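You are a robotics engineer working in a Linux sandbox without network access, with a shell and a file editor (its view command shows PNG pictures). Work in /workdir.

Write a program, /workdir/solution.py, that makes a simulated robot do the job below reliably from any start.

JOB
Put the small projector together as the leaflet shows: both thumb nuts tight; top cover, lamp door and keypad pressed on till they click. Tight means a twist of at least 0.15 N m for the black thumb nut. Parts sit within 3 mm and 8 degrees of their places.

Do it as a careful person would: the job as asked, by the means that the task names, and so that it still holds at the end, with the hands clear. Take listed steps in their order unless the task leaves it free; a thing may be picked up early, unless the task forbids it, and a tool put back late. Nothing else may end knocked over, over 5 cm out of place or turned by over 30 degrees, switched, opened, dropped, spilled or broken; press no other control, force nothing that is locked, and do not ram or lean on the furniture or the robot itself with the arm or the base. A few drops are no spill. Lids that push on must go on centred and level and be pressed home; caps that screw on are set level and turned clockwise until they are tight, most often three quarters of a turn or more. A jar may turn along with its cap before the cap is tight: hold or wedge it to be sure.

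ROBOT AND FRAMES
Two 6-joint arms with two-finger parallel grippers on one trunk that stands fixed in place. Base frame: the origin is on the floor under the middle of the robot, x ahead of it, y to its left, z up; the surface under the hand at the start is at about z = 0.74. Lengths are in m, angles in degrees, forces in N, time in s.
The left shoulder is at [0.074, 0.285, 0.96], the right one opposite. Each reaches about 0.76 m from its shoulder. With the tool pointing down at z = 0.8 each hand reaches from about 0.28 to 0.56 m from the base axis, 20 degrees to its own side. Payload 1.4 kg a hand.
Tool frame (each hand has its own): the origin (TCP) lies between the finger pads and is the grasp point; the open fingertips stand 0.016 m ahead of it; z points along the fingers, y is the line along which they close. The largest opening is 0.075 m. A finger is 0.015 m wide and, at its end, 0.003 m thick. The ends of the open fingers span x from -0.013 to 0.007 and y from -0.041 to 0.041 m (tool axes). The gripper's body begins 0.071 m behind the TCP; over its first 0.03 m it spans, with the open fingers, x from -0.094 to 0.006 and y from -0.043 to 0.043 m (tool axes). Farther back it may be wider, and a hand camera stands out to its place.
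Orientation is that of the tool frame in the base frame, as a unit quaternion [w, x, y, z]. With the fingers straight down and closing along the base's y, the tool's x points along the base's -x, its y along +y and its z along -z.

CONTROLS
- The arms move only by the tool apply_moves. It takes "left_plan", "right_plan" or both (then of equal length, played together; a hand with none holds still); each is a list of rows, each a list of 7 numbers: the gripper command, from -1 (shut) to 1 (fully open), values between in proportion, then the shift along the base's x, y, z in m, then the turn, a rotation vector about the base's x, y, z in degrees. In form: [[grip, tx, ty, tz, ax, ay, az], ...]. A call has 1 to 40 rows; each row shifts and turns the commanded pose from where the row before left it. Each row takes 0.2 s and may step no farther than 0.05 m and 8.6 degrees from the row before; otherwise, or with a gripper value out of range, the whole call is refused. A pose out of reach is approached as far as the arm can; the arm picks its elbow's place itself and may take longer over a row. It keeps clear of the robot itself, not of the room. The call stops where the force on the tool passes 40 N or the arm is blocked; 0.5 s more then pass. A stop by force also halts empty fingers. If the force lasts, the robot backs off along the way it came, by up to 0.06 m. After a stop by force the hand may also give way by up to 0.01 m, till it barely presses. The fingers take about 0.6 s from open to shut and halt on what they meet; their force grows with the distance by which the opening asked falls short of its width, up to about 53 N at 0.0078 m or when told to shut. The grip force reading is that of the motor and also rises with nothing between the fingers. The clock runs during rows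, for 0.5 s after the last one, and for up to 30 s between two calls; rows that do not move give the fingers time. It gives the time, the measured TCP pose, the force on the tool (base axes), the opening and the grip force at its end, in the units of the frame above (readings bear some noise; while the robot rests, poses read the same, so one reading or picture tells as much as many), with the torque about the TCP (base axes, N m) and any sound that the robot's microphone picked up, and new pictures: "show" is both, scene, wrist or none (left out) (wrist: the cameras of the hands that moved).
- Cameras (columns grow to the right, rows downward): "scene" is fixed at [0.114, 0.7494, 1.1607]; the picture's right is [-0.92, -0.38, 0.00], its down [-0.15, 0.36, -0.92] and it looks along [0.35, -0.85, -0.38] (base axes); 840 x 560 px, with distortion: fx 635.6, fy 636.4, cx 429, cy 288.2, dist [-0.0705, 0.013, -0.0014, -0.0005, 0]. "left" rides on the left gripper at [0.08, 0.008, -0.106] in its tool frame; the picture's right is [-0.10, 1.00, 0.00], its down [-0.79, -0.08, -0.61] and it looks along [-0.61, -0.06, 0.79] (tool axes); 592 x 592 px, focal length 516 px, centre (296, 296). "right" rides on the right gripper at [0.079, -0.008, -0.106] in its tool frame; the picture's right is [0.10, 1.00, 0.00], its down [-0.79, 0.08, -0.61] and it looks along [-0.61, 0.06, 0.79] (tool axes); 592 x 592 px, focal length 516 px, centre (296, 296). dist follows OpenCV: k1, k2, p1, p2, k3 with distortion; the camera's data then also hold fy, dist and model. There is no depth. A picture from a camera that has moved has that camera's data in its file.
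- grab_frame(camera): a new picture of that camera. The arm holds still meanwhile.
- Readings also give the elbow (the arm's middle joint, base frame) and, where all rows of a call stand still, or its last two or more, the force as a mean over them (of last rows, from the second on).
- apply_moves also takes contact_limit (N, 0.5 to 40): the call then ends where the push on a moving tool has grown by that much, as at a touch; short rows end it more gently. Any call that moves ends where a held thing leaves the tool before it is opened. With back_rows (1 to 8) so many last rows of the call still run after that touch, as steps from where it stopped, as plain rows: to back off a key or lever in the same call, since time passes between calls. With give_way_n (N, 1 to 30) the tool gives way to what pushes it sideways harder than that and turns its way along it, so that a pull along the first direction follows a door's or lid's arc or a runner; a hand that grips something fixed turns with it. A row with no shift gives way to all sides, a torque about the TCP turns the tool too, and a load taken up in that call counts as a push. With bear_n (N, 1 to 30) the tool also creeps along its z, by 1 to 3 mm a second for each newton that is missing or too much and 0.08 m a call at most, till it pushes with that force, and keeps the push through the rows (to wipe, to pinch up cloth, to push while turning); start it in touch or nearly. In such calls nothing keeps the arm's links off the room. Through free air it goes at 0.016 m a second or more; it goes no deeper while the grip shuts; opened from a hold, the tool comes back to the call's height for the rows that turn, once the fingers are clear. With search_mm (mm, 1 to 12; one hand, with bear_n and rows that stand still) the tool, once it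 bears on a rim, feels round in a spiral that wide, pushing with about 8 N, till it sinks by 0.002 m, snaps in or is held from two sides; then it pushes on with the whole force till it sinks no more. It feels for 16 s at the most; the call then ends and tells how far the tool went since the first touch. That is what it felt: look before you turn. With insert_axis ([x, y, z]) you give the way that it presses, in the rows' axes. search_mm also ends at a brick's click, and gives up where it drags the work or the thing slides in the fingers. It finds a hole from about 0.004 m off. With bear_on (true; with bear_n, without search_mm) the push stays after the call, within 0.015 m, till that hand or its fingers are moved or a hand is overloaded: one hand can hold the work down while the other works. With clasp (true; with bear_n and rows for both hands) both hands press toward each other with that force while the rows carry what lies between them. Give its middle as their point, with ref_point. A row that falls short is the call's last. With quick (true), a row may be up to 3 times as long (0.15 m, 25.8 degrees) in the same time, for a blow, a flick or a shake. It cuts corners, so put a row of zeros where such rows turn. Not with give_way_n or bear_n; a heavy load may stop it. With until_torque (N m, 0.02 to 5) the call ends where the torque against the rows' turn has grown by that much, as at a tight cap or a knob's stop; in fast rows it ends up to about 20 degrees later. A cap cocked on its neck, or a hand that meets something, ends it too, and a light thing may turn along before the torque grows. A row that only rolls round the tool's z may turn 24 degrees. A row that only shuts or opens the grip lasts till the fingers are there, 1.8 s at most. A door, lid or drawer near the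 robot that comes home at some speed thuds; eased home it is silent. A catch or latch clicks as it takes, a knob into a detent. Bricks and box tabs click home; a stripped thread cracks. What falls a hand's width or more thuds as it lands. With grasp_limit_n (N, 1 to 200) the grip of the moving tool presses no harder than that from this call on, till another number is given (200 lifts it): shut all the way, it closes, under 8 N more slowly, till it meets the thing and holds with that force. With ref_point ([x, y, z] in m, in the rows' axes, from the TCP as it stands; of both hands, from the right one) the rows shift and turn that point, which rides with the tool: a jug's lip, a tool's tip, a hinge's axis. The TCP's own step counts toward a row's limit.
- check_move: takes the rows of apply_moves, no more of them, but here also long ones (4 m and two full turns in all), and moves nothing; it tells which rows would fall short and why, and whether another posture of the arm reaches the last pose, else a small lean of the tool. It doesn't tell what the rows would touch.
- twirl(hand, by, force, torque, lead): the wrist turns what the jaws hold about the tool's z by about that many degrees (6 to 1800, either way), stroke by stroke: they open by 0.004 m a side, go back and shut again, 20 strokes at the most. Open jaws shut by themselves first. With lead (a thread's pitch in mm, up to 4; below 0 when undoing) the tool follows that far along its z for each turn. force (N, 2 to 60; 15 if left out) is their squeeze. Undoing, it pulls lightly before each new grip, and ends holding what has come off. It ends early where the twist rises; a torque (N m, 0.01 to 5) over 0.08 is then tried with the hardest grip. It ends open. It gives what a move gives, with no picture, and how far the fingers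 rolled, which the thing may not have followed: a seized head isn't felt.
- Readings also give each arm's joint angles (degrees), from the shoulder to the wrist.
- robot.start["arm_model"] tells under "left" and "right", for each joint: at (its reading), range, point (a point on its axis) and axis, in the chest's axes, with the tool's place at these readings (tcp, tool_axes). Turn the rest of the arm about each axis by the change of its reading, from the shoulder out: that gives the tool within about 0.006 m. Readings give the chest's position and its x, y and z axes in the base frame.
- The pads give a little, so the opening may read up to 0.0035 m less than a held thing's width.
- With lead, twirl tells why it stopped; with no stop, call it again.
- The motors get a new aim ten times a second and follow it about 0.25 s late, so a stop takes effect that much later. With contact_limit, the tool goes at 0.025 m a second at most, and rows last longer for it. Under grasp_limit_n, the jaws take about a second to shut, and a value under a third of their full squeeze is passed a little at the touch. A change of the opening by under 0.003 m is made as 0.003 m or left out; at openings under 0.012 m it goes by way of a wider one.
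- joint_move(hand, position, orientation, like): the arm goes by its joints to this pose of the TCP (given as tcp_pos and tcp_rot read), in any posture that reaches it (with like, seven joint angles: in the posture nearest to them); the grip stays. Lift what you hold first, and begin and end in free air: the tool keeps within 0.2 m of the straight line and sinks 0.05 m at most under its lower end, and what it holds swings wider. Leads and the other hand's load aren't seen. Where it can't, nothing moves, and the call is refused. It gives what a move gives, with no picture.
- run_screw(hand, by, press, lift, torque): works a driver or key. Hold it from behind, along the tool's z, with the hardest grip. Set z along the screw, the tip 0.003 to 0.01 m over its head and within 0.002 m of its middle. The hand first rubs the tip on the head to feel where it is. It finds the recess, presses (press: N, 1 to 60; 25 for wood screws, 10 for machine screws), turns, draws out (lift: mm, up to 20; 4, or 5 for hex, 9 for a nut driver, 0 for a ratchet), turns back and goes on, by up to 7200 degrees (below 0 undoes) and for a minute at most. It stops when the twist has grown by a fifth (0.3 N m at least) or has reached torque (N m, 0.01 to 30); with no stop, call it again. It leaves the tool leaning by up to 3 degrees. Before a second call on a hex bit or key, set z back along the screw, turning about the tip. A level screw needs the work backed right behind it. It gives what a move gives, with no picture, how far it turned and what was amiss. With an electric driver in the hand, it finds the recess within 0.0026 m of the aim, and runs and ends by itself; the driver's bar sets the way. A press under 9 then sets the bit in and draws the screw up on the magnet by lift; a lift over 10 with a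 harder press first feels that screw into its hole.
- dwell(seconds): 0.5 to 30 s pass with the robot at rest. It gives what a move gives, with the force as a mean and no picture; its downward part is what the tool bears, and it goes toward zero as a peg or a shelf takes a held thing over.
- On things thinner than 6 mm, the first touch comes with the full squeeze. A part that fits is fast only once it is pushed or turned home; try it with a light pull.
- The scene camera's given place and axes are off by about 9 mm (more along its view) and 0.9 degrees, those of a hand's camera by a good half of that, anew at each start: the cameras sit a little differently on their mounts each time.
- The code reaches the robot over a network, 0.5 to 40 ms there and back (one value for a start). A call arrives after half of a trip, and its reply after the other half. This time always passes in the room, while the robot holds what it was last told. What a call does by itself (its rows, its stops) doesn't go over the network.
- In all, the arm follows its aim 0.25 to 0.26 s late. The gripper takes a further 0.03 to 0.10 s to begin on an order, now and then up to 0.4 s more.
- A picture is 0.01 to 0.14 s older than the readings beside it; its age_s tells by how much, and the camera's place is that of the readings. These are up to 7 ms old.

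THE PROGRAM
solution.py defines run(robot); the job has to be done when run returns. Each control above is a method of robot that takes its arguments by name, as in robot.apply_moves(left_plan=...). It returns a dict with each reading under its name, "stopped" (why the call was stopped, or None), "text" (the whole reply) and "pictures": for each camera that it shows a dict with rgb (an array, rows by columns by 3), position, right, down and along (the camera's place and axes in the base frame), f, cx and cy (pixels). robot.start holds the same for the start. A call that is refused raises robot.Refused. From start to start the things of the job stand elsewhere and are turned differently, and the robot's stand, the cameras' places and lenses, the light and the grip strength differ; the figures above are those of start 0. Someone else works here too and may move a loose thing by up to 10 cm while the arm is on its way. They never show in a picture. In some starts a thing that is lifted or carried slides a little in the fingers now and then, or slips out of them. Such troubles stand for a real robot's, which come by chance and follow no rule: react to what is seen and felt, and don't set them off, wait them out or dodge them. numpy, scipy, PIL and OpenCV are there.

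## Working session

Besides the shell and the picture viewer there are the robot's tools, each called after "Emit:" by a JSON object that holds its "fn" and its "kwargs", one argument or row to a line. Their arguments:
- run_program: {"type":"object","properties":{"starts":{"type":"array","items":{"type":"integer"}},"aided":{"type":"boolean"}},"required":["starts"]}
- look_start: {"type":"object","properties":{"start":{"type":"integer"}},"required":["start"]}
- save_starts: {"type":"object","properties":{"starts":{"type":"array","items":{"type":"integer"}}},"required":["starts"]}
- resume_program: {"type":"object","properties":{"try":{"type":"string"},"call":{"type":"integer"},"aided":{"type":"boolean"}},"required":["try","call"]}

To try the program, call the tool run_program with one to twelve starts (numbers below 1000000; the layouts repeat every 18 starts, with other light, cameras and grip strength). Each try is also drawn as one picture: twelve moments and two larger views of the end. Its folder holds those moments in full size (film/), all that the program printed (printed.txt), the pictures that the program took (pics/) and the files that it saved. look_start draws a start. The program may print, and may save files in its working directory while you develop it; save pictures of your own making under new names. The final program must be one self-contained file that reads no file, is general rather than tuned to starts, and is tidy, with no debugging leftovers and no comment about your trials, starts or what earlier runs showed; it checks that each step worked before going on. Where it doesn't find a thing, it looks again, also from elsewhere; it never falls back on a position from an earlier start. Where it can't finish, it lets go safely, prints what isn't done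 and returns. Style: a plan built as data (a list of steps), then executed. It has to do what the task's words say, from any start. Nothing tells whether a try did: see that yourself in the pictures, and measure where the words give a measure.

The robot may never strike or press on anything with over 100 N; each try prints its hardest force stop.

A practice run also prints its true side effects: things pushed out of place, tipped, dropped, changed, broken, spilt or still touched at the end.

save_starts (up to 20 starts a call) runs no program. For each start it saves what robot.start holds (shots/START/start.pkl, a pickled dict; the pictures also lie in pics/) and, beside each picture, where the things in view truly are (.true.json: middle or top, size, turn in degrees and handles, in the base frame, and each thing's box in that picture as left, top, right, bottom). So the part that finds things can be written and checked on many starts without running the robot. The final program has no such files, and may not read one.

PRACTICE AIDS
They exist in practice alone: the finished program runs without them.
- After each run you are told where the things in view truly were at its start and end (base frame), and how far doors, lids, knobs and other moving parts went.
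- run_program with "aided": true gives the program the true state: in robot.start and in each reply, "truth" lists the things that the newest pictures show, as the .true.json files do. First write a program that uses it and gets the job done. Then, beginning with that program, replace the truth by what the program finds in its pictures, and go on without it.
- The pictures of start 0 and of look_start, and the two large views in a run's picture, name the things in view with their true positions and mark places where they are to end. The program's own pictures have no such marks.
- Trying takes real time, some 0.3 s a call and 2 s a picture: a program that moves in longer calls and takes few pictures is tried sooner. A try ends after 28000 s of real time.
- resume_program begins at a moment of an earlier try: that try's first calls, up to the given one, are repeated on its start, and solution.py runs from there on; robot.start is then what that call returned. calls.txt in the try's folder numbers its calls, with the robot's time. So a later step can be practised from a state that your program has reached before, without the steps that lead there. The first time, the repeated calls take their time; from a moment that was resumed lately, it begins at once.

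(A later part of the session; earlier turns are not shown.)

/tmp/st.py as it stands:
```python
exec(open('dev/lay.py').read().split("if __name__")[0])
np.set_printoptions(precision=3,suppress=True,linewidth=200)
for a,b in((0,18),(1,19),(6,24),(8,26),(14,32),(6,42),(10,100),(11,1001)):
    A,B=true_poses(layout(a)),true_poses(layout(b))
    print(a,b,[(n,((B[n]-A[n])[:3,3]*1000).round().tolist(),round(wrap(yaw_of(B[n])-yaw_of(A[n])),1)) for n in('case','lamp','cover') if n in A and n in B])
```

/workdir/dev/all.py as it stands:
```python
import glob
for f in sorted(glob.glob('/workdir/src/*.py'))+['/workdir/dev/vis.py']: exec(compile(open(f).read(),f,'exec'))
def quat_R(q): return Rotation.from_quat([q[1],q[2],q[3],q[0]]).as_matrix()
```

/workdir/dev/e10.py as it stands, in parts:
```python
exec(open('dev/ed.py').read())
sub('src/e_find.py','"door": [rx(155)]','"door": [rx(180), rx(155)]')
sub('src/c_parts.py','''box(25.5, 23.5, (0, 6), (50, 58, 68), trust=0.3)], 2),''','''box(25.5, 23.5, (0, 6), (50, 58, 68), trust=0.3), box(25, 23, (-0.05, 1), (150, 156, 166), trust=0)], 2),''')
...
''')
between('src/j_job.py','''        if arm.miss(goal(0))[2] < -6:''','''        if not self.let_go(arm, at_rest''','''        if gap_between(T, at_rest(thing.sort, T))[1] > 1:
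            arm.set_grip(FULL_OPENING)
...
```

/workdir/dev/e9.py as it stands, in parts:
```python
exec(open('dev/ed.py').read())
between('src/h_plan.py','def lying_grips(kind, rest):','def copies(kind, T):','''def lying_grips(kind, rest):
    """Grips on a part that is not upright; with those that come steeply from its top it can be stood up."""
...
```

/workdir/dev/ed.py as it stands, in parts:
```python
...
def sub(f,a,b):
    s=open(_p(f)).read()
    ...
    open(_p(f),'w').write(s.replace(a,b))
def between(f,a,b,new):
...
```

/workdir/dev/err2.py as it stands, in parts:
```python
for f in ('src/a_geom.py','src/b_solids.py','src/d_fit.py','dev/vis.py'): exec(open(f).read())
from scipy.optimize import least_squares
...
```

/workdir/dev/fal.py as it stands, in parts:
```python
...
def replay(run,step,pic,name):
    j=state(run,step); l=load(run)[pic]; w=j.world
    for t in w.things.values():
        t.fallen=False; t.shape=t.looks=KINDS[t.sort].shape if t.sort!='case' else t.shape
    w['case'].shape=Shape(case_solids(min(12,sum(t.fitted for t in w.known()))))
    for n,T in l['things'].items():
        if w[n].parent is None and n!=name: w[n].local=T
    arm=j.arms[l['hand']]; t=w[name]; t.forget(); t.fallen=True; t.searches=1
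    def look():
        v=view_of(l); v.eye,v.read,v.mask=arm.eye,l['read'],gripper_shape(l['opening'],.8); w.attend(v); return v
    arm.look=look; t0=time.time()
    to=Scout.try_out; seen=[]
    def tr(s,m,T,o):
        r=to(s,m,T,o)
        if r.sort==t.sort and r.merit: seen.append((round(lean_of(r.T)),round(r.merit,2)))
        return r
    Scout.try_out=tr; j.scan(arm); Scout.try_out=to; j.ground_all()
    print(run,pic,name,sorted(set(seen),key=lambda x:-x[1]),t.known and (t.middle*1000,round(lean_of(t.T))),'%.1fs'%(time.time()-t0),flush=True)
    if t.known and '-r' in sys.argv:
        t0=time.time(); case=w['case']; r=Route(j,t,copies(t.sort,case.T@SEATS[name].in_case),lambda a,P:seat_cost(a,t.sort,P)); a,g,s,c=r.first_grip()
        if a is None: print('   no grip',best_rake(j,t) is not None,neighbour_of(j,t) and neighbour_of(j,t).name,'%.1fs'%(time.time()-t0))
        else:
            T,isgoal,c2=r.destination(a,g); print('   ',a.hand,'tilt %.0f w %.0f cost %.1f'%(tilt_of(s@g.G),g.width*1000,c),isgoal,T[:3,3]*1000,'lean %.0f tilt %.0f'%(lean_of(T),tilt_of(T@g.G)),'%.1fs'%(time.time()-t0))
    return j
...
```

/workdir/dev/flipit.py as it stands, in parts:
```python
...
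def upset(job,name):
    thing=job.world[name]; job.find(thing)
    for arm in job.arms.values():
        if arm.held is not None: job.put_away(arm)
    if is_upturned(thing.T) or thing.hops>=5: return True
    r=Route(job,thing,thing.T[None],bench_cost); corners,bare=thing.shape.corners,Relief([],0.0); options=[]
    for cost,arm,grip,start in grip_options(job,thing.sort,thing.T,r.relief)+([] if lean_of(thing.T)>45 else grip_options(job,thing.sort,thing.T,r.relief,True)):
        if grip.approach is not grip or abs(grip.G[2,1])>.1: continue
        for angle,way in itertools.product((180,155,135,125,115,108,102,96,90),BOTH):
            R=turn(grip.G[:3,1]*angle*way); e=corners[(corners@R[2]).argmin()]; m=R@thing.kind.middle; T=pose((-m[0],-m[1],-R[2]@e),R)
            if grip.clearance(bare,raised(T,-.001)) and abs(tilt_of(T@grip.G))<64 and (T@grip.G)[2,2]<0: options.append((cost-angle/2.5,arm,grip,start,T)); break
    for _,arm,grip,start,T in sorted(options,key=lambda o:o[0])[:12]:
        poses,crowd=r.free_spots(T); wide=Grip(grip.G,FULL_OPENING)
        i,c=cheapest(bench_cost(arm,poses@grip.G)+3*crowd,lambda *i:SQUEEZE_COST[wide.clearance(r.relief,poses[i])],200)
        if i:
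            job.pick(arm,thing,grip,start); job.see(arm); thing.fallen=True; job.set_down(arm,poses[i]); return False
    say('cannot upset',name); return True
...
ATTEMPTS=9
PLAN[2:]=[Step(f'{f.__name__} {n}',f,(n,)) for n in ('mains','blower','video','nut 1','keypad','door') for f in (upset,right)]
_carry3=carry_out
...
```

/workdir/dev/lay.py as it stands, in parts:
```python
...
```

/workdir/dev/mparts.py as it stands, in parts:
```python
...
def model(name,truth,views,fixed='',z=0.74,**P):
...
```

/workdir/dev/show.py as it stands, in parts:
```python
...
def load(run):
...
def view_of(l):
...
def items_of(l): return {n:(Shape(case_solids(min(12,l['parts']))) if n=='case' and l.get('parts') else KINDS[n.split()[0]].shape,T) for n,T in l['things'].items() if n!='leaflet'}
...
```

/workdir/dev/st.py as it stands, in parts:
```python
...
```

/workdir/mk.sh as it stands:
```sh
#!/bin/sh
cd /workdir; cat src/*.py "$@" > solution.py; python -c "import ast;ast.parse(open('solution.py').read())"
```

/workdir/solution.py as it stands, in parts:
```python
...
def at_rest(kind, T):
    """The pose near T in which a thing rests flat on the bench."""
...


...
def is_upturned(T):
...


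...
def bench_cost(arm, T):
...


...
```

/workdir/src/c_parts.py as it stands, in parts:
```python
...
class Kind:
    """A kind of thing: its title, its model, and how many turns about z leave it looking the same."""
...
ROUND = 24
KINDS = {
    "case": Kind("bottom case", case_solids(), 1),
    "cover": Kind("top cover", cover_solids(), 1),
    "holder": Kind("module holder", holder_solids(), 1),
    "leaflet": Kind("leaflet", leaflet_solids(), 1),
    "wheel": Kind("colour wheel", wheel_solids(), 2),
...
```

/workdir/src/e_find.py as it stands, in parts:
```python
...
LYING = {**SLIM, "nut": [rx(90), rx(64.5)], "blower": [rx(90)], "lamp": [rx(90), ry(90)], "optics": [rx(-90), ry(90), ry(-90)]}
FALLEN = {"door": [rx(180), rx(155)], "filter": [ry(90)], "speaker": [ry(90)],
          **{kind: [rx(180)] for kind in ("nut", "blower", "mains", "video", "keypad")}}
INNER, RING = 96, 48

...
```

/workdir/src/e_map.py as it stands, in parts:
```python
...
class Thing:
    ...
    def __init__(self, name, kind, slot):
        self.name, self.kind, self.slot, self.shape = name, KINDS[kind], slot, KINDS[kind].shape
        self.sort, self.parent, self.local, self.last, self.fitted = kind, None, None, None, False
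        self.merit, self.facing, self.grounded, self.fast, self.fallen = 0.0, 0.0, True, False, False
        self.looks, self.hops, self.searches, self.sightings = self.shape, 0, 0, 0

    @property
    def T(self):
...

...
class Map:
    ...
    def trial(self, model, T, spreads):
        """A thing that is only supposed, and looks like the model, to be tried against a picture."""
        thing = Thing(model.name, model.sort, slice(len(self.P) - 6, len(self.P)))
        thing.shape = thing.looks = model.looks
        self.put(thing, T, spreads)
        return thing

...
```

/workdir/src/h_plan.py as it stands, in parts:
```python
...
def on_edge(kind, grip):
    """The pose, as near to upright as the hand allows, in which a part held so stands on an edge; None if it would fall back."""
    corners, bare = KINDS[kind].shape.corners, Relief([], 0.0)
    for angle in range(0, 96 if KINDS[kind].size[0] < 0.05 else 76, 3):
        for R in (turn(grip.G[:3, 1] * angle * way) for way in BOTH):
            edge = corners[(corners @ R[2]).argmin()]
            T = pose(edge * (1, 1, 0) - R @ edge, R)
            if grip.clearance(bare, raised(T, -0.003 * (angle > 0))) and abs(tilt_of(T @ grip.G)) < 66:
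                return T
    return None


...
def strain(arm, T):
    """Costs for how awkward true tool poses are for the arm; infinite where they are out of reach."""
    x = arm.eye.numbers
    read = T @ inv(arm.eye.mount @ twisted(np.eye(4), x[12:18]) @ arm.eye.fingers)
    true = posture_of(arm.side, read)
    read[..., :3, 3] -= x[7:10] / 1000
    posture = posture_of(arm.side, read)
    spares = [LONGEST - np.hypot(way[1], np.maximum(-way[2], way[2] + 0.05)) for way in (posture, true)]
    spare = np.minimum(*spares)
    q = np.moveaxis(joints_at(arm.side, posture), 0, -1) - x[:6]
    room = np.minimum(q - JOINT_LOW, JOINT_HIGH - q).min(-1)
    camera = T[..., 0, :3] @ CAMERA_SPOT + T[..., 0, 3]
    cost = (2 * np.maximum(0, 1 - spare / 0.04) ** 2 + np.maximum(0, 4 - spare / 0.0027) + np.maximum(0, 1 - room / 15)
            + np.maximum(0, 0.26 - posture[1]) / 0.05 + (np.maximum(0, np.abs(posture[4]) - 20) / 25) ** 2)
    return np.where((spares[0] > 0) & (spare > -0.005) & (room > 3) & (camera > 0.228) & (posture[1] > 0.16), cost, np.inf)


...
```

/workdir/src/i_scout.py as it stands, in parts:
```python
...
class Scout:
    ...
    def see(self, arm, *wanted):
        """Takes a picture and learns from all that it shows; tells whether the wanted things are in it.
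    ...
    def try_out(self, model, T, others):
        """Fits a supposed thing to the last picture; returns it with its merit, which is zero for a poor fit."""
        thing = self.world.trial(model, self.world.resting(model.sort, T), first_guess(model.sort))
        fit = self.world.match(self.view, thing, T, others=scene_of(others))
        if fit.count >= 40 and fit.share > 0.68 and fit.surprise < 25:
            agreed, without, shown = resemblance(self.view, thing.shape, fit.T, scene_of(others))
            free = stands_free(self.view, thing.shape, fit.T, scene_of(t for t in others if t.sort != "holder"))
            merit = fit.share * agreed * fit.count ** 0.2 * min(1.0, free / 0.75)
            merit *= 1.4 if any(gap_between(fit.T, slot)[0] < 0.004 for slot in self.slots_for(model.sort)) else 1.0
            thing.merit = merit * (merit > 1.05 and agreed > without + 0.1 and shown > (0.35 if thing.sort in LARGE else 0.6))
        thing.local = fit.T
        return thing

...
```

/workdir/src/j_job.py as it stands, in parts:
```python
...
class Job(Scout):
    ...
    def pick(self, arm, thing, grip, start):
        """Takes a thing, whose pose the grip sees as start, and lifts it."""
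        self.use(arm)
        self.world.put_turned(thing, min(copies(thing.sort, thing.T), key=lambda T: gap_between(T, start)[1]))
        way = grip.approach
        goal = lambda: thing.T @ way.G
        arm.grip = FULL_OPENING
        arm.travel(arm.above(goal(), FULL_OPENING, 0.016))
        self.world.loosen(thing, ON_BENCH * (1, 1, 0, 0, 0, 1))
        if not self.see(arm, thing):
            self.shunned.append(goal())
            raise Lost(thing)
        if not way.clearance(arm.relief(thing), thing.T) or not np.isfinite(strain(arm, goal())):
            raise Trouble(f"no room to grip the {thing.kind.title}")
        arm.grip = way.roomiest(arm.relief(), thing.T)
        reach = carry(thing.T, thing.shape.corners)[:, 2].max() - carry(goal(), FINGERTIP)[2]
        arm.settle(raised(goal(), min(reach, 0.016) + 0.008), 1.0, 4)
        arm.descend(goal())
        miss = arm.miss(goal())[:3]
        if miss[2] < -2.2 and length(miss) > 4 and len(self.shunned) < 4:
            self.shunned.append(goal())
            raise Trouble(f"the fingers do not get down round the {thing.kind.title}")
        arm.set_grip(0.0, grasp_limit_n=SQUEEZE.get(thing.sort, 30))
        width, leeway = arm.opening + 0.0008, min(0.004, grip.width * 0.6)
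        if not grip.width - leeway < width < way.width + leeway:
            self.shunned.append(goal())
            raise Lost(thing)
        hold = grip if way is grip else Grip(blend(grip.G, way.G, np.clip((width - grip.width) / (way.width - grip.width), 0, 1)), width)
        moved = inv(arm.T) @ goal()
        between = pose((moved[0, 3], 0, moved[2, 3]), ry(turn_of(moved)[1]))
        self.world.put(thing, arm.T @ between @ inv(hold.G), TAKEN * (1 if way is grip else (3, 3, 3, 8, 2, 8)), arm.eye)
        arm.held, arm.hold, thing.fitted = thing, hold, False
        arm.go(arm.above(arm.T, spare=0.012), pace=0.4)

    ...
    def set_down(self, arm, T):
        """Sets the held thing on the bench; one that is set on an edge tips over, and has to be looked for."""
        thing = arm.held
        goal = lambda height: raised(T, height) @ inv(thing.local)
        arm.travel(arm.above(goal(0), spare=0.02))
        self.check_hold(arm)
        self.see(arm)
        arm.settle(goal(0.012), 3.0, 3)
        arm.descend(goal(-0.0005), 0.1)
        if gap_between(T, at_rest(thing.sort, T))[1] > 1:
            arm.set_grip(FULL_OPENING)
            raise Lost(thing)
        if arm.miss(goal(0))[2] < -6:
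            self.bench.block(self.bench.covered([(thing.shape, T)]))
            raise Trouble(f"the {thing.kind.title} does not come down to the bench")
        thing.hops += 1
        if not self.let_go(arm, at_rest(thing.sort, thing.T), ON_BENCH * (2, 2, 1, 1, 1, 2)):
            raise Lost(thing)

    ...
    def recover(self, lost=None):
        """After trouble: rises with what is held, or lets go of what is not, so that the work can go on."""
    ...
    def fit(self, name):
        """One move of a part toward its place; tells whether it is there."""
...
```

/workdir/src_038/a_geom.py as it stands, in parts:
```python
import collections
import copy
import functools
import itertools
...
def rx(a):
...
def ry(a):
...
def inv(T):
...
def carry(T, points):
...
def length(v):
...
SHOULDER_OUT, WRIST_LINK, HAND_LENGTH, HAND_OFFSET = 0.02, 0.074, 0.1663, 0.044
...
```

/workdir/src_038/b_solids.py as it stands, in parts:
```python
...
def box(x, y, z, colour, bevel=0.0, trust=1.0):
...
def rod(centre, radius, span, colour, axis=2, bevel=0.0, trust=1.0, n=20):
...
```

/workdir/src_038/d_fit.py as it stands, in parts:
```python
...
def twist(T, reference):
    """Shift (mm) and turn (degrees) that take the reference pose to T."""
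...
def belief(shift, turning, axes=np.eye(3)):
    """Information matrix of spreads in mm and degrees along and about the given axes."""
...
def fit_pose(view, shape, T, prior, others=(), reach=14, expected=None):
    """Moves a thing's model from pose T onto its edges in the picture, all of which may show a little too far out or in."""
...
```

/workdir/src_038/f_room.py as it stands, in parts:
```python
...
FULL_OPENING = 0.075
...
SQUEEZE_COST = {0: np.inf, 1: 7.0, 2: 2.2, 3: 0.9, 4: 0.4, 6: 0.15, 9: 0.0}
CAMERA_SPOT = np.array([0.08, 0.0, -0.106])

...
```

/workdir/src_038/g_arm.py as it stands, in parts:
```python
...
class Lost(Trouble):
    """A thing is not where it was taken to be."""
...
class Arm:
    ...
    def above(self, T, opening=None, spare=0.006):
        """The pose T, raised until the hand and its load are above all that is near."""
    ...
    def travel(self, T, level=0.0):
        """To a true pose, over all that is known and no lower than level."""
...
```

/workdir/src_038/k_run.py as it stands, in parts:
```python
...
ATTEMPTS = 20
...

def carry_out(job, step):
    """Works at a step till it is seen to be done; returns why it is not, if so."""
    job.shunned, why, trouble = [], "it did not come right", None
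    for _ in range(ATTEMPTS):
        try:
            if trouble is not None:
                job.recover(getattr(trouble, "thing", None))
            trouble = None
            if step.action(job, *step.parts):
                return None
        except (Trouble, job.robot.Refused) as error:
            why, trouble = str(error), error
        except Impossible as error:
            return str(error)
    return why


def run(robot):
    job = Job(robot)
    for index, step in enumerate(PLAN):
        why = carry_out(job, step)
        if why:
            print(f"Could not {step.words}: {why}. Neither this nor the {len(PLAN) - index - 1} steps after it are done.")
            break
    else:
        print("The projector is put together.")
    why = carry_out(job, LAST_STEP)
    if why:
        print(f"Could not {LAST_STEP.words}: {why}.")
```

```bash
cd /workdir && cat > dev/e11.py <<'EOF'
exec(open('dev/ed.py').read())
sub('src/h_plan.py','KINDS[kind].size[0] < 0.05 else 76','KINDS[kind].size[0] < 0.06 else 76')
sub('src/e_map.py','''        self.looks, self.hops, self.searches, self.sightings = self.shape, 0, 0, 0
''','''        self.looks, self.hops, self.searches, self.sightings, self.doubted_up = self.shape, 0, 0, 0, np.zeros(3)
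''')
sub('src/e_map.py','''        thing.shape = thing.looks = model.looks
''','''        thing.shape, thing.looks, thing.doubted_up = model.looks, model.looks, model.doubted_up
''')
sub('src/i_scout.py','''            thing.merit = merit * (merit > 1.05''','''            merit *= 0.85 if fit.T[2, :3] @ thing.doubted_up > 0.9 else 1.0
            thing.merit = merit * (merit > 1.05''')
sub('src/j_job.py','''        if not self.see(arm, thing):
            self.shunned.append(goal())
            raise Lost(thing)
        if not way.clearance''','''        if not self.see(arm, thing):
            thing.doubted_up = start[2, :3] * thing.fallen
            self.shunned.append(goal())
            raise Lost(thing)
        if not way.clearance''')
sub('src/j_job.py','''        arm.held, arm.hold, thing.fitted = thing, hold, False
''','''        arm.held, arm.hold, thing.fitted, thing.doubted_up = thing, hold, False, np.zeros(3)
''')
sub('dev/fal.py',"t.fallen=False;","t.fallen=False; t.doubted_up=np.zeros(3);")
sub('dev/fal.py',"t.searches=1\n","t.searches=1; t.doubted_up=np.array([0,0,1.])*('-d' in sys.argv)\n")
EOF
python dev/e11.py; python dev/fal.py "[('39.2',12,i,'door') for i in (155,158,161)]+[('39.10',12,i,'door') for i in (93,100)]+[('39.12',12,i,'door') for i in (187,190)]" -r -d | sed 's/np.float64//g' | cut -c1-200
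```

```text
39.2 155 door [(180, (1.49)), (172, (1.31)), (0, (1.25)), (152, (1.19))] (array([416.2, 156.1, 749.5]), 180) 1.0s
    left tilt 44 w 57 cost 17.1 False [442.9  53.  766.9] lean 93 tilt -43 1.4s
39.2 158 door [(170, (1.63)), (170, (1.61)), (179, (1.61)), (159, (1.56)), (0, (1.47)), (1, (1.39)), (0, (1.39))] (array([418.1, 156.5, 749.5]), 179) 1.6s
    left tilt 45 w 57 cost 17.2 False [442.9  53.  766.9] lean 93 tilt -43 1.3s
39.2 161 door [(159, (1.64)), (179, (1.62)), (170, (1.58)), (170, (1.54)), (1, (1.44)), (158, (1.43)), (0, (1.36)), (1, (1.36)), (180, (1.25))] (array([418.3, 155.1, 750.1]), 155) 1.5s
    left tilt -20 w 57 cost 14.6 False [439.1  72.  764.7] lean 78 tilt 57 1.1s
39.10 93 door [(1, (2.18)), (1, (2.17)), (179, (2.09)), (179, (1.93)), (1, (1.82)), (158, (1.66))] (array([307.9, 278.2, 749.5]), 0) 0.7s
    left tilt -10 w 7 cost 0.9 True [ 332.4 -115.6  801.3] lean 0 tilt -10 0.0s
39.10 100 door [(179, (1.84)), (179, (1.71)), (178, (1.65)), (1, (1.57)), (1, (1.47)), (158, (1.4))] (array([ 504.8, -474.9,  749.5]), 180) 0.9s
    right tilt 50 w 57 cost 14.0 False [ 462.4 -496.6  766.1] lean 87 tilt -43 1.6s
39.12 187 door [(180, (1.79)), (168, (1.67)), (0, (1.55)), (169, (1.32)), (0, (1.22))] (array([385.3, 226.5, 749.5]), 180) 0.8s
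    left tilt 44 w 53 cost 16.2 False [360.1 224.1 768.5] lean 90 tilt -46 1.1s
39.12 190 door [(180, (1.96)), (180, (1.91)), (179, (1.71)), (4, (1.7)), (4, (1.69)), (2, (1.34))] (array([385. , 225.4, 749.5]), 180) 1.0s
    left tilt 44 w 53 cost 16.2 False [360.1 224.1 768.5] lean 90 tilt -46 1.2s
```

```bash
cd /workdir && cat > dev/nutcmp.py <<'EOF'
exec(open('/workdir/dev/st.py').read())
old={'nut':Kind("thumb nut", [rod((0, 0), 11.4, (8.4, 18), (36, 39, 43)), rod((0, 0), 7.4, (0, 8.4), (12, 15, 19)),rod((0, 0), 2.6, (17, 18.05), (7, 7, 8))], ROUND).shape,
 'door':Kind("lamp door", [box(28.5, 26.5, (6, 8.2), (150, 156, 166), 0.35), box(15.2, 3.4, (8.2, 19), (150, 156, 166), 1, 0.5),box(25.5, 23.5, (0, 6), (50, 58, 68), trust=0.3)], 2).shape}
R=collections.defaultdict(list)
for s in (300,301,303,305,309):
    for l in load(f'37.{s}'):
        v=None
        for n in ('nut 1','nut 2','door'):
            if n not in l['things']: continue
            T=l['things'][n]; p=carry(inv(l['cam']),T[:3,3])
            if p[2]<.05 or p[2]>.3 or max(abs(p[0]),abs(p[1]))>.5*p[2]: continue
            v=v or view_of(l); it=items_of(l); others=[x for k,x in it.items() if k!=n and length(x[1][:3,3]-T[:3,3])<.25]; k=n.split()[0]
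            a,b=(fit_pose(v,sh,T,belief(2,2),others,8,T) for sh in (old[k],KINDS[k].shape))
            if a.count<25: continue
            R[k,'held' if l['held']==n else 'bench' if T[2,3]<.75 else 'on'].append((a.share,b.share,a.worst,b.worst,a.count,b.count,length(twist(a.T,T)[:3]),length(twist(b.T,T)[:3]),length(twist(a.T,b.T)[:3])))
np.set_printoptions(precision=2)
for k,v in R.items(): v=np.array(v); print(k,len(v),v.mean(0),'min',v[:,:2].min(0),'max d',v[:,-1].max().round(2))
EOF
python dev/nutcmp.py; python dev/dry.py 6 14 2>&1 | cut -c1-400
```

```text
('nut', 'bench') 101 [  0.97   0.96   0.94   0.94 119.98 119.61   0.66   0.66   0.04] min [0.76 0.75] max d 0.41
('nut', 'held') 50 [ 0.87  0.89  0.84  0.86 78.52 76.48  0.79  0.81  0.12] min [0.69 0.71] max d 1.45
('nut', 'on') 144 [  0.72   0.72   0.68   0.68 106.78 104.31   0.64   0.64   0.04] min [0.39 0.42] max d 0.24
('door', 'bench') 32 [  0.82   0.82   0.74   0.74 318.41 318.41   0.37   0.37   0.  ] min [0.59 0.59] max d 0.0
('door', 'held') 28 [  0.74   0.74   0.62   0.62 304.61 304.61   0.21   0.21   0.  ] min [0.44 0.44] max d 0.0
('door', 'on') 15 [  0.83   0.83   0.78   0.78 360.47 360.47   0.29   0.29   0.  ] min [0.66 0.66] max d 0.0
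== 6 case [0.41 0.02] -90 -> [0.4 0. ] 75 2.3s
   clearing 0.3s []
   optics r32(6.1) r10 | fan r-0L(7.8) r50 r-0 | video l32(4.2) l-0 6.3s
== 14 case [0.67 0.04] 173 -> [ 0.5 -0.5] 90 1.0s
   clearing 0.3s ['*ballast r10(4.0)']
   fan r32(6.7) r-20 | lamp r64k(24.3) r18 | blower r50(8.5) r18 | mains r56(9.4) r-10 | spacer 2 l-10(3.7) r-10 | video l18(3.5) r-0 | nut 1 l-0(5.4) r-0 | nut 2 l-0(3.1) r-0 | cover l44(7.7) r10 | keypad l18(3.3) r-0 | door l18(4.8) r-10 9.1s
```

```bash
cd /workdir && python - <<'EOF'
exec(open('dev/ed.py').read())
sub('src/j_job.py','at_rest(thing.sort, T))[1] > 1:','at_rest(thing.sort, T))[1] > 10:')
sub('dev/flipit.py',"for n in ('mains','blower','video','nut 1','keypad','door')","for n in ('door','video','mains','nut 1','keypad')")
sub('dev/flipit.py',"bench_cost(arm,poses@grip.G)+3*crowd","bench_cost(arm,poses@grip.G)+6*crowd+40*np.maximum(0,poses[...,0,3]-.5)")
sub('dev/flipit.py',"if is_upturned(thing.T) or thing.hops>=5: return True","thing.tries=getattr(thing,'tries',0)+1\n    if is_upturned(thing.T) or thing.tries>3: return True")
EOF
./mk.sh dev/trace.py dev/flipit.py && python -c "import ast;ast.parse(open('/workdir/solution.py').read())"
```

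```text
(no output)
```

Emit:
{"fn": "run_program", "kwargs": {
  "starts": [3,5,9,12],
  "aided": true
}}

```text
start 3: the program ran to its end; ended at 1158 s after 738 calls; force stops 0; side effects: none; picture: runs/040_start3/film.png
truly, at the start (base frame, m): projector bottom case middle [0.575, -0.094, 0.764], turned -89.0 degrees; optical unit middle [0.674, -0.269, 0.761], turned 61.0 degrees; colour wheel cassette middle [0.411, -0.353, 0.771], turned 2.0 degrees; lamp cartridge middle [0.521, -0.295, 0.764], turned 138.0 degrees; exhaust fan middle [0.564, -0.382, 0.765], turned -15.0 degrees; lamp blower middle [0.609, -0.511, 0.748], turned 108.0 degrees; ballast card middle [0.388, -0.518, 0.758], turned 4.0 degrees; mains board middle [0.726, -0.388, 0.752], turned 30.0 degrees; small loudspeaker middle [0.382, -0.193, 0.755], turned -139.0 degrees; pleated filter middle [0.408, -0.269, 0.769], turned 2.0 degrees; video board middle [0.505, 0.127, 0.748], turned 105.0 degrees; board spacer middle [0.37, -0.148, 0.752], turned 113.0 degrees; board spacer middle [0.436, -0.097, 0.752], turned 178.0 degrees; black thumb nut middle [0.694, -0.154, 0.749], turned 49.0 degrees; black thumb nut middle [0.373, -0.008, 0.749], turned -68.0 degrees; projector top cover middle [0.7, 0.224, 0.761], turned -4.0 degrees
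truly, at the end (base frame, m): projector bottom case middle [0.487, -0.101, 0.764], turned 135.0 degrees; optical unit middle [0.674, -0.269, 0.761], turned 61.0 degrees; colour wheel cassette middle [0.411, -0.353, 0.771], turned 2.0 degrees; lamp cartridge middle [0.521, -0.295, 0.764], turned 138.0 degrees; exhaust fan middle [0.564, -0.382, 0.765], turned -15.0 degrees; lamp blower middle [0.609, -0.511, 0.748], turned 108.0 degrees; ballast card middle [0.388, -0.518, 0.758], turned 4.0 degrees; mains board middle [0.456, 0.216, 0.752], turned 90.0 degrees; small loudspeaker middle [0.382, -0.193, 0.755], turned -139.0 degrees; pleated filter middle [0.408, -0.269, 0.769], turned 2.0 degrees; video board middle [0.407, 0.378, 0.748], turned -91.0 degrees; board spacer middle [0.37, -0.148, 0.752], turned 113.0 degrees; board spacer middle [0.505, -0.481, 0.752], turned 100.0 degrees; black thumb nut middle [0.383, -0.576, 0.749], turned -7.0 degrees; black thumb nut middle [0.373, -0.008, 0.749], turned -68.0 degrees; projector top cover middle [0.7, 0.224, 0.761], turned -4.0 degrees
FAILED upset keypad the keypad is nowhere to be seen
FAILED right keypad the keypad is nowhere to be seen
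The projector is put together.
 0:17v 1:hhh 2:hTgF 3:hTgF 4:hTgF 5:hTgF 6:hTgF 7:hTgF 8:hTgFhTgF 9:hTgFThh 10:hTgFT 11:FT | step 99 real 1066 cpu 159

start 5: the program ran to its end; ended at 801 s after 526 calls; force stops 0; side effects: none; picture: runs/040_start5/film.png
truly, at the start (base frame, m): projector bottom case middle [0.545, 0.0, 0.764], turned -90.0 degrees; optical unit middle [0.686, 0.002, 0.761], turned 25.0 degrees; colour wheel cassette middle [0.42, -0.27, 0.771], turned 1.0 degrees; lamp cartridge middle [0.648, -0.417, 0.764], turned -163.0 degrees; exhaust fan middle [0.549, -0.408, 0.765], turned -81.0 degrees; lamp blower middle [0.532, -0.267, 0.748], turned 179.0 degrees; ballast card middle [0.436, -0.477, 0.758], turned -96.0 degrees; mains board middle [0.409, -0.092, 0.752], turned -75.0 degrees; small loudspeaker middle [0.699, -0.139, 0.755], turned 28.0 degrees; pleated filter middle [0.417, -0.186, 0.769], turned 1.0 degrees; video board middle [0.449, 0.2, 0.748], turned -71.0 degrees; board spacer middle [0.414, 0.064, 0.752], turned 154.0 degrees; board spacer middle [0.487, 0.323, 0.752], turned -93.0 degrees; black thumb nut middle [0.515, -0.143, 0.749], turned 163.0 degrees; black thumb nut middle [0.364, 0.218, 0.749], turned -112.0 degrees; projector top cover middle [0.609, 0.252, 0.761], turned -89.0 degrees
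truly, at the end (base frame, m): projector bottom case middle [0.452, -0.012, 0.764], turned 107.0 degrees; optical unit middle [0.686, 0.002, 0.761], turned 25.0 degrees; exhaust fan middle [0.549, -0.408, 0.765], turned -80.0 degrees; ballast card middle [0.436, -0.477, 0.758], turned -96.0 degrees; mains board middle [0.525, -0.492, 0.752], turned -14.0 degrees; small loudspeaker middle [0.699, -0.139, 0.755], turned 28.0 degrees; video board middle [0.395, 0.163, 0.748], turned -116.0 degrees; board spacer middle [0.496, 0.511, 0.752], turned 12.0 degrees; board spacer middle [0.487, 0.323, 0.752], turned -93.0 degrees; black thumb nut middle [0.472, -0.565, 0.749], turned 129.0 degrees; black thumb nut middle [0.364, 0.218, 0.749], turned -112.0 degrees; projector top cover middle [0.609, 0.252, 0.761], turned -89.0 degrees; lamp door middle [0.427, 0.441, 0.749], turned -178.0 degrees; keypad middle [0.396, 0.319, 0.746], turned -104.0 degrees
The projector is put together.
 0:12v 1:hhhh 2:hTgFhTgFhTgF 3:hTgF 4:hTgF 5:hTgF 6:hThTgFhTgF 7:hTTgFhTgF 8:hTgFhTgF 9:hTgFhh 10:hTgFhTgFhTgF | step 99 real 785 cpu 81

start 9: the program ran to its end; ended at 1148 s after 687 calls; force stops 0; side effects: none; picture: runs/040_start9/film.png
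truly, at the start (base frame, m): projector bottom case middle [0.496, -0.174, 0.764], turned 166.0 degrees; optical unit middle [0.337, -0.586, 0.761], turned 162.0 degrees; colour wheel cassette middle [0.34, -0.403, 0.771], turned -7.0 degrees; lamp cartridge middle [0.514, -0.571, 0.764], turned -162.0 degrees; exhaust fan middle [0.29, -0.223, 0.765], turned 99.0 degrees; lamp blower middle [0.302, -0.126, 0.748], turned 162.0 degrees; ballast card middle [0.408, -0.38, 0.762], turned 165.0 degrees; mains board middle [0.572, -0.369, 0.752], turned 71.0 degrees; small loudspeaker middle [0.484, -0.336, 0.755], turned -151.0 degrees; pleated filter middle [0.351, -0.319, 0.769], turned -7.0 degrees; video board middle [0.388, 0.021, 0.748], turned -86.0 degrees; board spacer middle [0.341, -0.258, 0.752], turned 69.0 degrees; board spacer middle [0.479, -0.396, 0.752], turned -62.0 degrees; black thumb nut middle [0.363, 0.129, 0.749], turned 28.0 degrees; black thumb nut middle [0.304, 0.163, 0.749], turned 15.0 degrees; projector top cover middle [0.522, 0.099, 0.761], turned -85.0 degrees
truly, at the end (base frame, m): projector bottom case middle [0.473, -0.179, 0.764], turned 105.0 degrees; optical unit middle [0.337, -0.586, 0.761], turned 162.0 degrees; colour wheel cassette middle [0.34, -0.403, 0.771], turned -7.0 degrees; lamp cartridge middle [0.514, -0.571, 0.764], turned -162.0 degrees; exhaust fan middle [0.29, -0.223, 0.765], turned 99.0 degrees; lamp blower middle [0.302, -0.126, 0.748], turned 162.0 degrees; ballast card middle [0.408, -0.38, 0.762], turned 165.0 degrees; mains board middle [0.543, -0.414, 0.752], turned -125.0 degrees; small loudspeaker middle [0.484, -0.336, 0.755], turned -151.0 degrees; pleated filter middle [0.351, -0.319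, 0.769], turned -7.0 degrees; video board middle [0.341, -0.025, 0.748], turned 45.0 degrees; board spacer middle [0.341, -0.258, 0.752], turned 69.0 degrees; board spacer middle [0.479, -0.396, 0.752], turned -62.0 degrees; black thumb nut middle [0.295, 0.097, 0.751], turned -76.0 degrees; black thumb nut middle [0.304, 0.163, 0.749], turned 15.0 degrees; projector top cover middle [0.522, 0.099, 0.761], turned -85.0 degrees
FAILED right nut 1 row 1 (row 1: the arm would meet the robot's body; short by 0.004 m and 0.0 degrees)
FAILED upset keypad the keypad is nowhere to be seen
FAILED right keypad the keypad is nowhere to be seen
The projector is put together.
 0:20v 1:h 2:hTgF 3:hTgF 4:hTgF 5:hTgF 6:hThTgFghTgF 7:hTgF 8:hTgFhTgF 9:hTgFTTTTTTTT 10:hTgFT 11:FT | step 99 real 1063 cpu 161

start 12: the program ran to its end; ended at 640 s after 415 calls; force stops 0; side effects: none; picture: runs/040_start12/film.png
truly, at the start (base frame, m): projector bottom case middle [0.522, -0.073, 0.764], turned 0.0 degrees; optical unit middle [0.48, -0.29, 0.761], turned -63.0 degrees; colour wheel cassette middle [0.359, -0.352, 0.771], turned -2.0 degrees; lamp cartridge middle [0.35, -0.202, 0.764], turned -5.0 degrees; exhaust fan middle [0.647, -0.315, 0.765], turned -43.0 degrees; lamp blower middle [0.496, -0.456, 0.748], turned -163.0 degrees; ballast card middle [0.484, -0.369, 0.758], turned -14.0 degrees; mains board middle [0.641, -0.222, 0.752], turned -109.0 degrees; small loudspeaker middle [0.377, -0.536, 0.755], turned 7.0 degrees; pleated filter middle [0.362, -0.268, 0.769], turned -2.0 degrees; video board middle [0.43, 0.088, 0.748], turned -58.0 degrees; board spacer middle [0.561, -0.183, 0.752], turned 31.0 degrees; board spacer middle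 [0.354, -0.079, 0.752], turned 124.0 degrees; black thumb nut middle [0.336, 0.036, 0.749], turned 159.0 degrees; black thumb nut middle [0.321, 0.115, 0.749], turned 10.0 degrees; projector top cover middle [0.593, 0.174, 0.761], turned 83.0 degrees
truly, at the end (base frame, m): projector bottom case middle [0.423, 0.016, 0.764], turned 122.0 degrees; optical unit middle [0.48, -0.29, 0.761], turned -63.0 degrees; colour wheel cassette middle [0.359, -0.352, 0.771], turned -2.0 degrees; lamp cartridge middle [0.35, -0.202, 0.764], turned -5.0 degrees; exhaust fan middle [0.647, -0.315, 0.765], turned -43.0 degrees; lamp blower middle [0.496, -0.456, 0.748], turned -163.0 degrees; ballast card middle [0.484, -0.369, 0.758], turned -14.0 degrees; mains board middle [0.443, -0.584, 0.752], turned -133.0 degrees; small loudspeaker middle [0.377, -0.536, 0.755], turned 7.0 degrees; pleated filter middle [0.362, -0.268, 0.769], turned -2.0 degrees; video board middle [0.469, 0.397, 0.748], turned -73.0 degrees; board spacer middle [0.561, -0.183, 0.752], turned 31.0 degrees; board spacer middle [0.354, -0.079, 0.752], turned 124.0 degrees; black thumb nut middle [0.447, 0.231, 0.749], turned 136.0 degrees; black thumb nut middle [0.347, -0.612, 0.749], turned -21.0 degrees; projector top cover middle [0.594, 0.174, 0.761], turned 83.0 degrees
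The projector is put together.
 0:14v 1:hhh 2:hTgFTgF 3:hTgF 4:hTgF 5:hTgF 6:hTgF 7:hTgF 8:hTgFhTgF 9:hTgFh 10:hTgFhTgFhTgF | step 99 real 637 cpu 85
```

```bash
cd /workdir; awk '/STEP 9 /{p=1} p' runs/040_start9/trace.txt | cut -c1-190 | grep -v "see#\|settled\|descended" | head -44; for s in 3 9; do awk '/STEP 10 /{p=1} p' runs/040_start$s/trace.txt | cut -c1-150 | grep -E "PICK|SET|scan" | head -6; done
```

```text
 540.4 STEP 9 right nut 1 call 313
 540.4   NOW nut 1 lean 180 []
 540.4   PICK nut 1 left at [462. 408.] tilt 50 w 23 
 550.8     closed 21.4 26.1
 551.5   SET nut 1 [309.7  97.5] -165 lean 93
 561.5   TROUBLE the thumb nut is not where it was
 561.5   RECOVER nut 1
 561.5   FORGET nut 1
 563.4   FIND nut 1 ['nut 1']
 563.4     scan#69 left video:1.9 nut 1:1.3 keypad:2.1 nut 2:1.7 cover:2.9 | missing 0
 563.4   NOW nut 1 lean 90 [('black thumb nut', 90), ('black thumb nut', 0)]
 563.4   PICK nut 1 left at [309.5  97.9] tilt -34 w 23 
 572.5       ! apply_moves {} {'left hand out of reach, approached as far as the arm can': "row 36 (row 36: the arm would meet the robot's body; short by 0.005 m and 8.0 degrees)"}
 572.5   TROUBLE row 36 (row 36: the arm would meet the robot's body; short by 0.005 m and 8.0 degrees)
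 572.5   RECOVER None
 574.0   NOW nut 1 lean 90 [('black thumb nut', 90), ('black thumb nut', 0)]
 574.0   PICK nut 1 left at [309.5  97.9] tilt -34 w 23 
 575.7       ! apply_moves {} {'left hand out of reach, approached as far as the arm can': "row 2 (row 2: the arm would meet the robot's body; short by 0.007 m and 7.0 degrees)"}
 575.7   TROUBLE row 2 (row 2: the arm would meet the robot's body; short by 0.007 m and 7.0 degrees)
 575.7   RECOVER None
 576.4       ! apply_moves {} {'left hand out of reach, approached as far as the arm can': "row 1 (row 1: the arm would meet the robot's body; short by 0.004 m and 0.0 degrees)"}
 576.4   TROUBLE row 1 (row 1: the arm would meet the robot's body; short by 0.004 m and 0.0 degrees)
 576.4   RECOVER None
 577.9   NOW nut 1 lean 90 [('black thumb nut', 90), ('black thumb nut', 0)]
 577.9   PICK nut 1 left at [309.5  97.9] tilt -34 w 23 
 579.6       ! apply_moves {} {'left hand out of reach, approached as far as the arm can': "row 2 (row 2: the arm would meet the robot's body; short by 0.006 m and 7.0 degrees)"}
 579.6   TROUBLE row 2 (row 2: the arm would meet the robot's body; short by 0.006 m and 7.0 degrees)
 579.6   RECOVER None
 580.3       ! apply_moves {} {'left hand out of reach, approached as far as the arm can': "row 1 (row 1: the arm would meet the robot's body; short by 0.004 m and 0.0 degrees)"}
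 580.3   TROUBLE row 1 (row 1: the arm would meet the robot's body; short by 0.004 m and 0.0 degrees)
 580.3   RECOVER None
 581.1       ! apply_moves {} {'left hand out of reach, approached as far as the arm can': "row 1 (row 1: the arm would meet the robot's body; short by 0.004 m and 0.0 degrees)"}
 581.1   TROUBLE row 1 (row 1: the arm would meet the robot's body; short by 0.004 m and 0.0 degrees)
 581.1   RECOVER None
 581.8       ! apply_moves {} {'left hand out of reach, approached as far as the arm can': "row 1 (row 1: the arm would meet the robot's body; short by 0.003 m and 0.0 degrees)"}
 581.8   TROUBLE row 1 (row 1: the arm would meet the robot's body; short by 0.003 m and 0.0 degrees)
 581.8   RECOVER None
 582.6       ! apply_moves {} {'left hand out of reach, approached as far as the arm can': "row 1 (row 1: the arm would meet the robot's body; short by 0.004 m and 0.0 degrees)"}
 582.6   TROUBLE row 1 (row 1: the arm would meet the robot's body; short by 0.004 m and 0.0 degrees)
 582.6 FAILED right nut 1 row 1 (row 1: the arm would meet the robot's body; short by 0.004 m and 0.0 degrees)
 582.6   RECOVER ()
 593.2 STEP 10 upset keypad call 347
 593.2   PICK keypad left at [290.3   2.7] tilt 50 w 31 
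 609.4     closed 29.9 42.6
 623.2   PICK keypad right at [ 449.9 -601.8] tilt 50 w 49 
 635.1   SET keypad [ 470.4 -653.8] -15 lean 90
 648.9     scan#81 right ballast:1.8 | missing 1
 655.1     scan#82 right blower:2.2 ballast:1.8 nut 1:1.3 spacer 1:2.0 holder:2.2 | missing 1
 659.0     scan#83 right filter:2.6 case:2.3 ballast:1.8 blower:2.2 nut 1:1.3 holder:2.2 lamp:2.1 optics:1.8 fan:1.8 spacer 1:2.0 wheel:2.0 | missing 
 663.5     scan#84 right blower:2.2 ballast:1.8 nut 1:1.3 spacer 1:2.0 wheel:2.0 holder:2.2 lamp:2.1 fan:1.8 | missing 1
 593.2   PICK keypad left at [290.3   2.7] tilt 50 w 31 
 610.1   SET keypad [323.8 316.2] 135 lean 90
 621.8     scan#73 left nut 2:1.7 | missing 1
 626.2     scan#74 left video:1.9 case:2.4 nut 1:1.3 nut 2:1.7 cover:2.9 | missing 1
 630.4     scan#75 left video:1.9 case:2.4 ballast:1.6 blower:2.2 holder:2.3 lamp:2.2 filter:2.8 nut 2:1.7 optics:1.7 fan:1.8 door:2.7 spacer 1:1.8 sp
 634.5     scan#76 left video:1.9 case:2.4 blower:2.2 holder:2.3 nut 2:1.7 spacer 2:1.9 cover:2.9 fan:1.8 | missing 1
```

```bash
cd /workdir && python dev/show.py 40.3 81r 82r 40.9:73r 40.9:74r -c=4 -z=0.6 "-box=(0,0,592,592)"; cat > dev/body.py <<'EOF'
exec(open('/workdir/dev/st.py').read())
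import glob
pts={'rail':(-.094,0,-.08),'wrist':(-HAND_OFFSET,0,-HAND_LENGTH),'cam':tuple(CAMERA_SPOT)}
ok=[];bad=[]
for f in sorted(glob.glob('/workdir/runs/0[34]*/moves.pkl')):
    for m in pickle.load(open(f,'rb')) or []:
        r=np.array([carry(m['read'],np.array(p)) for p in pts.values()])*1000; r[:,1]*=m['side']
        if m['why'] and 'body' in m['why']: bad.append((f.split('/')[-2],round(m['t']),r,m['why'][-40:]))
        elif not m['why']: ok.append(r)
ok=np.array(ok); print(len(ok))
for k,n in enumerate(pts):
    o=ok[np.argsort(ok[:,k,0])][:,k]; print(n,'x pct',np.percentile(o[:,0],[0,.1,1,5]))
    for lo,hi in((780,860),(860,900),(900,940),(940,1200)):
        s=o[(o[:,2]>lo)&(o[:,2]<=hi)]; print('  z',lo,hi,s[:1],np.percentile(s[:,0],[.2,1]) if len(s) else '')
for b in bad: print(b[0],b[1],*b[2].round(),b[3])
EOF
python dev/body.py | cut -c1-170 | head -50
```

```text
42421
rail x pct [188.3 214.6 268.7 326.7]
  z 780 860 [[ 204.9 -178.6  856. ]] [213.3 237.3]
  z 860 900 [[188.3 654.4 875.6]] [223.9 270.8]
  z 900 940 [[189.9 656.6 905. ]] [266.3 299.1]
  z 940 1200 [[ 192.5  626.7 1047.9]] [249.5 284.9]
wrist x pct [178.9 210.4 270.3 325.7]
  z 780 860 [[178.9 678.9 859.8]] [179.  179.3]
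  z 860 900 [[ 179.3 -215.8  886.7]] [181.5 192.8]
  z 900 940 [[193.7 112.1 916.9]] [217.3 260.8]
  z 940 1200 [[208.6  54.6 968.5]] [263.6 283.4]
cam x pct [217.4 223.2 231.3 248.4]
  z 780 860 [[ 221.1 -176.8  780.6]] [242.5 254.6]
  z 860 900 [[ 221.7 -173.   897.6]] [229.9 242.8]
  z 900 940 [[221.  103.1 914. ]] [231.5 247.3]
  z 940 1200 [[ 217.4   22.4 1111.5]] [222.1 226.8]
040_start9 384 [ 225. -215.  802.] [ 175. -217.  888.] [ 289. -219.  965.]  body; short by 0.009 m and 0.0 degrees)
040_start9 572 [205.  40. 867.] [209.  55. 965.] [303. 155. 956.]  body; short by 0.005 m and 8.0 degrees)
040_start9 576 [205.  40. 866.] [209.  54. 965.] [303. 155. 956.]  body; short by 0.007 m and 7.0 degrees)
040_start9 576 [205.  40. 867.] [209.  54. 965.] [303. 155. 956.]  body; short by 0.004 m and 0.0 degrees)
040_start9 580 [205.  40. 867.] [209.  55. 966.] [303. 155. 957.]  body; short by 0.006 m and 7.0 degrees)
040_start9 580 [205.  40. 867.] [209.  55. 966.] [303. 155. 957.]  body; short by 0.004 m and 0.0 degrees)
040_start9 581 [205.  40. 867.] [209.  55. 966.] [303. 155. 957.]  body; short by 0.004 m and 0.0 degrees)
040_start9 582 [205.  40. 867.] [209.  54. 966.] [303. 155. 957.]  body; short by 0.003 m and 0.0 degrees)
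040_start9 583 [205.  40. 867.] [209.  54. 966.] [303. 155. 957.]  body; short by 0.004 m and 0.0 degrees)
```

View /workdir/v/s.jpg

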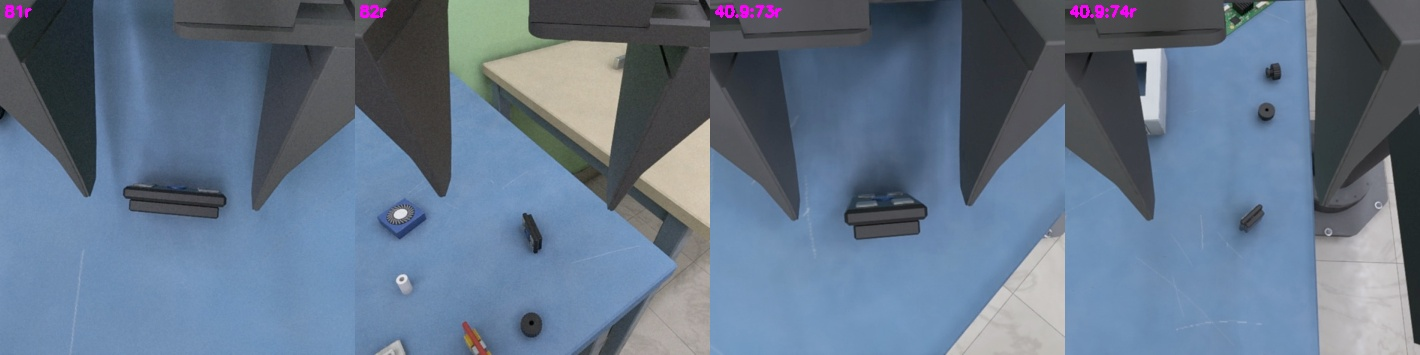

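```bash
cd /workdir && cat > dev/e12.py <<'EOF'
exec(open('dev/ed.py').read())
between('src/e_find.py','FALLEN = {','INNER, RING','''FALLEN = {"door": [rx(180), rx(155)], "keypad": [rx(180), rx(90), ry(90)], "filter": [ry(90)], "speaker": [ry(90)],
          **{kind: [rx(180)] for kind in ("nut", "blower", "mains", "video")}}
''')
sub('src/f_room.py','CAMERA_SPOT = np.array([0.08, 0.0, -0.106])','CAMERA_SPOT, MOTOR_SPOT = np.array([[0.08, 0.0, -0.106], [-0.08, 0.0, -0.1]])')
sub('src/h_plan.py','''    camera = T[..., 0, :3] @ CAMERA_SPOT + T[..., 0, 3]
''','''    rear = np.minimum(T[..., 0, :3] @ CAMERA_SPOT, T[..., 0, :3] @ MOTOR_SPOT) + T[..., 0, 3]
''')
sub('src/h_plan.py','(camera > 0.228)','(rear > 0.228)')
sub('src/j_job.py','''        """Takes a thing, whose pose the grip sees as start, and lifts it."""''','''        """Takes a thing, whose pose the grip sees as start, and lifts it; a grip that fails is shunned from then on."""''')
sub('src/j_job.py','''        arm.grip = FULL_OPENING
        arm.travel(arm.above(goal(), FULL_OPENING, 0.016))
''','''        self.shunned.append(goal())
        arm.grip = FULL_OPENING
        arm.travel(arm.above(goal(), FULL_OPENING, 0.016))
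''')
sub('src/j_job.py','''thing.fallen
            self.shunned.append(goal())
''','''thing.fallen
''')
sub('src/j_job.py','''len(self.shunned) < 4:
            self.shunned.append(goal())
''','''len(self.shunned) < 5:
''')
sub('src/j_job.py','''leeway:
            self.shunned.append(goal())
            raise Lost(thing)
''','''leeway:
            raise Lost(thing)
        self.shunned.pop()
''')
between('src/k_run.py','def carry_out(job, step):','def run(robot):','''def carry_out(job, step):
    """Works at a step till it is seen to be done; returns why it is not, if so."""
    job.shunned, why, troubles = [], "it did not come right", (Trouble, job.robot.Refused)
    for _ in range(ATTEMPTS):
        try:
            if step.action(job, *step.parts):
                return None
        except Impossible as error:
            return str(error)
        except troubles as error:
            why = str(error)
            for _ in range(3):
                with contextlib.suppress(*troubles):
                    job.recover(getattr(error, "thing", None))
                    break
    return why


''')
sub('src/a_geom.py','import copy\n','import contextlib\nimport copy\n')
EOF
python dev/dry.py $(seq 0 17) 2>&1 | sed 's/ [0-9.]*s$//; s/clearing [0-9.]*s/clearing/' > /tmp/dry_a.txt; python dev/e12.py; head -24 src/a_geom.py; python dev/dry.py $(seq 0 17) 2>&1 | sed 's/ [0-9.]*s$//; s/clearing [0-9.]*s/clearing/' > /tmp/dry_b.txt; diff /tmp/dry_a.txt /tmp/dry_b.txt | cut -c1-330; grep -c "FAIL\|LOOP" /tmp/dry_a.txt /tmp/dry_b.txt;  python dev/fal.py "[('40.3',10,i,'keypad') for i in (81,82)]+[('40.9',10,i,'keypad') for i in (73,74)]" -r | sed 's/np.float64//g' | cut -c1-200
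```

```text
import collections
import contextlib
import copy
import functools
import itertools

import numpy as np
import cv2
from scipy.spatial.transform import Rotation


# ---------------------------------------------------------------- geometry

def turn(vector):
    """Rotation matrix of a rotation vector in degrees."""
    return cv2.Rodrigues(np.radians(np.asarray(vector, float)))[0]


def turn_of(matrix):
    """Rotation vector in degrees of a rotation matrix or a pose."""
    return Rotation.from_matrix(matrix[:3, :3]).as_rotvec(degrees=True)


def rx(a):
/tmp/dry_a.txt:0
/tmp/dry_b.txt:0
40.3 81 keypad [] False 0.7s
40.3 82 keypad [(89, (1.09))] (array([ 473.2, -645.9,  755.5]), 90) 1.7s
    right tilt -40 w 49 cost 6.5 False [ 472. -576.  740.] lean 0 tilt 50 0.5s
40.9 73 keypad [] False 0.5s
40.9 74 keypad [] False 0.8s
```

```bash
cd /workdir && ./mk.sh && python -m pyflakes solution.py 2>&1 | head; rm -rf src_041; cp -r src src_041; ./mk.sh dev/trace.py && python -c "import ast;ast.parse(open('/workdir/solution.py').read())"
```

```text
python3.13: No module named pyflakes
```

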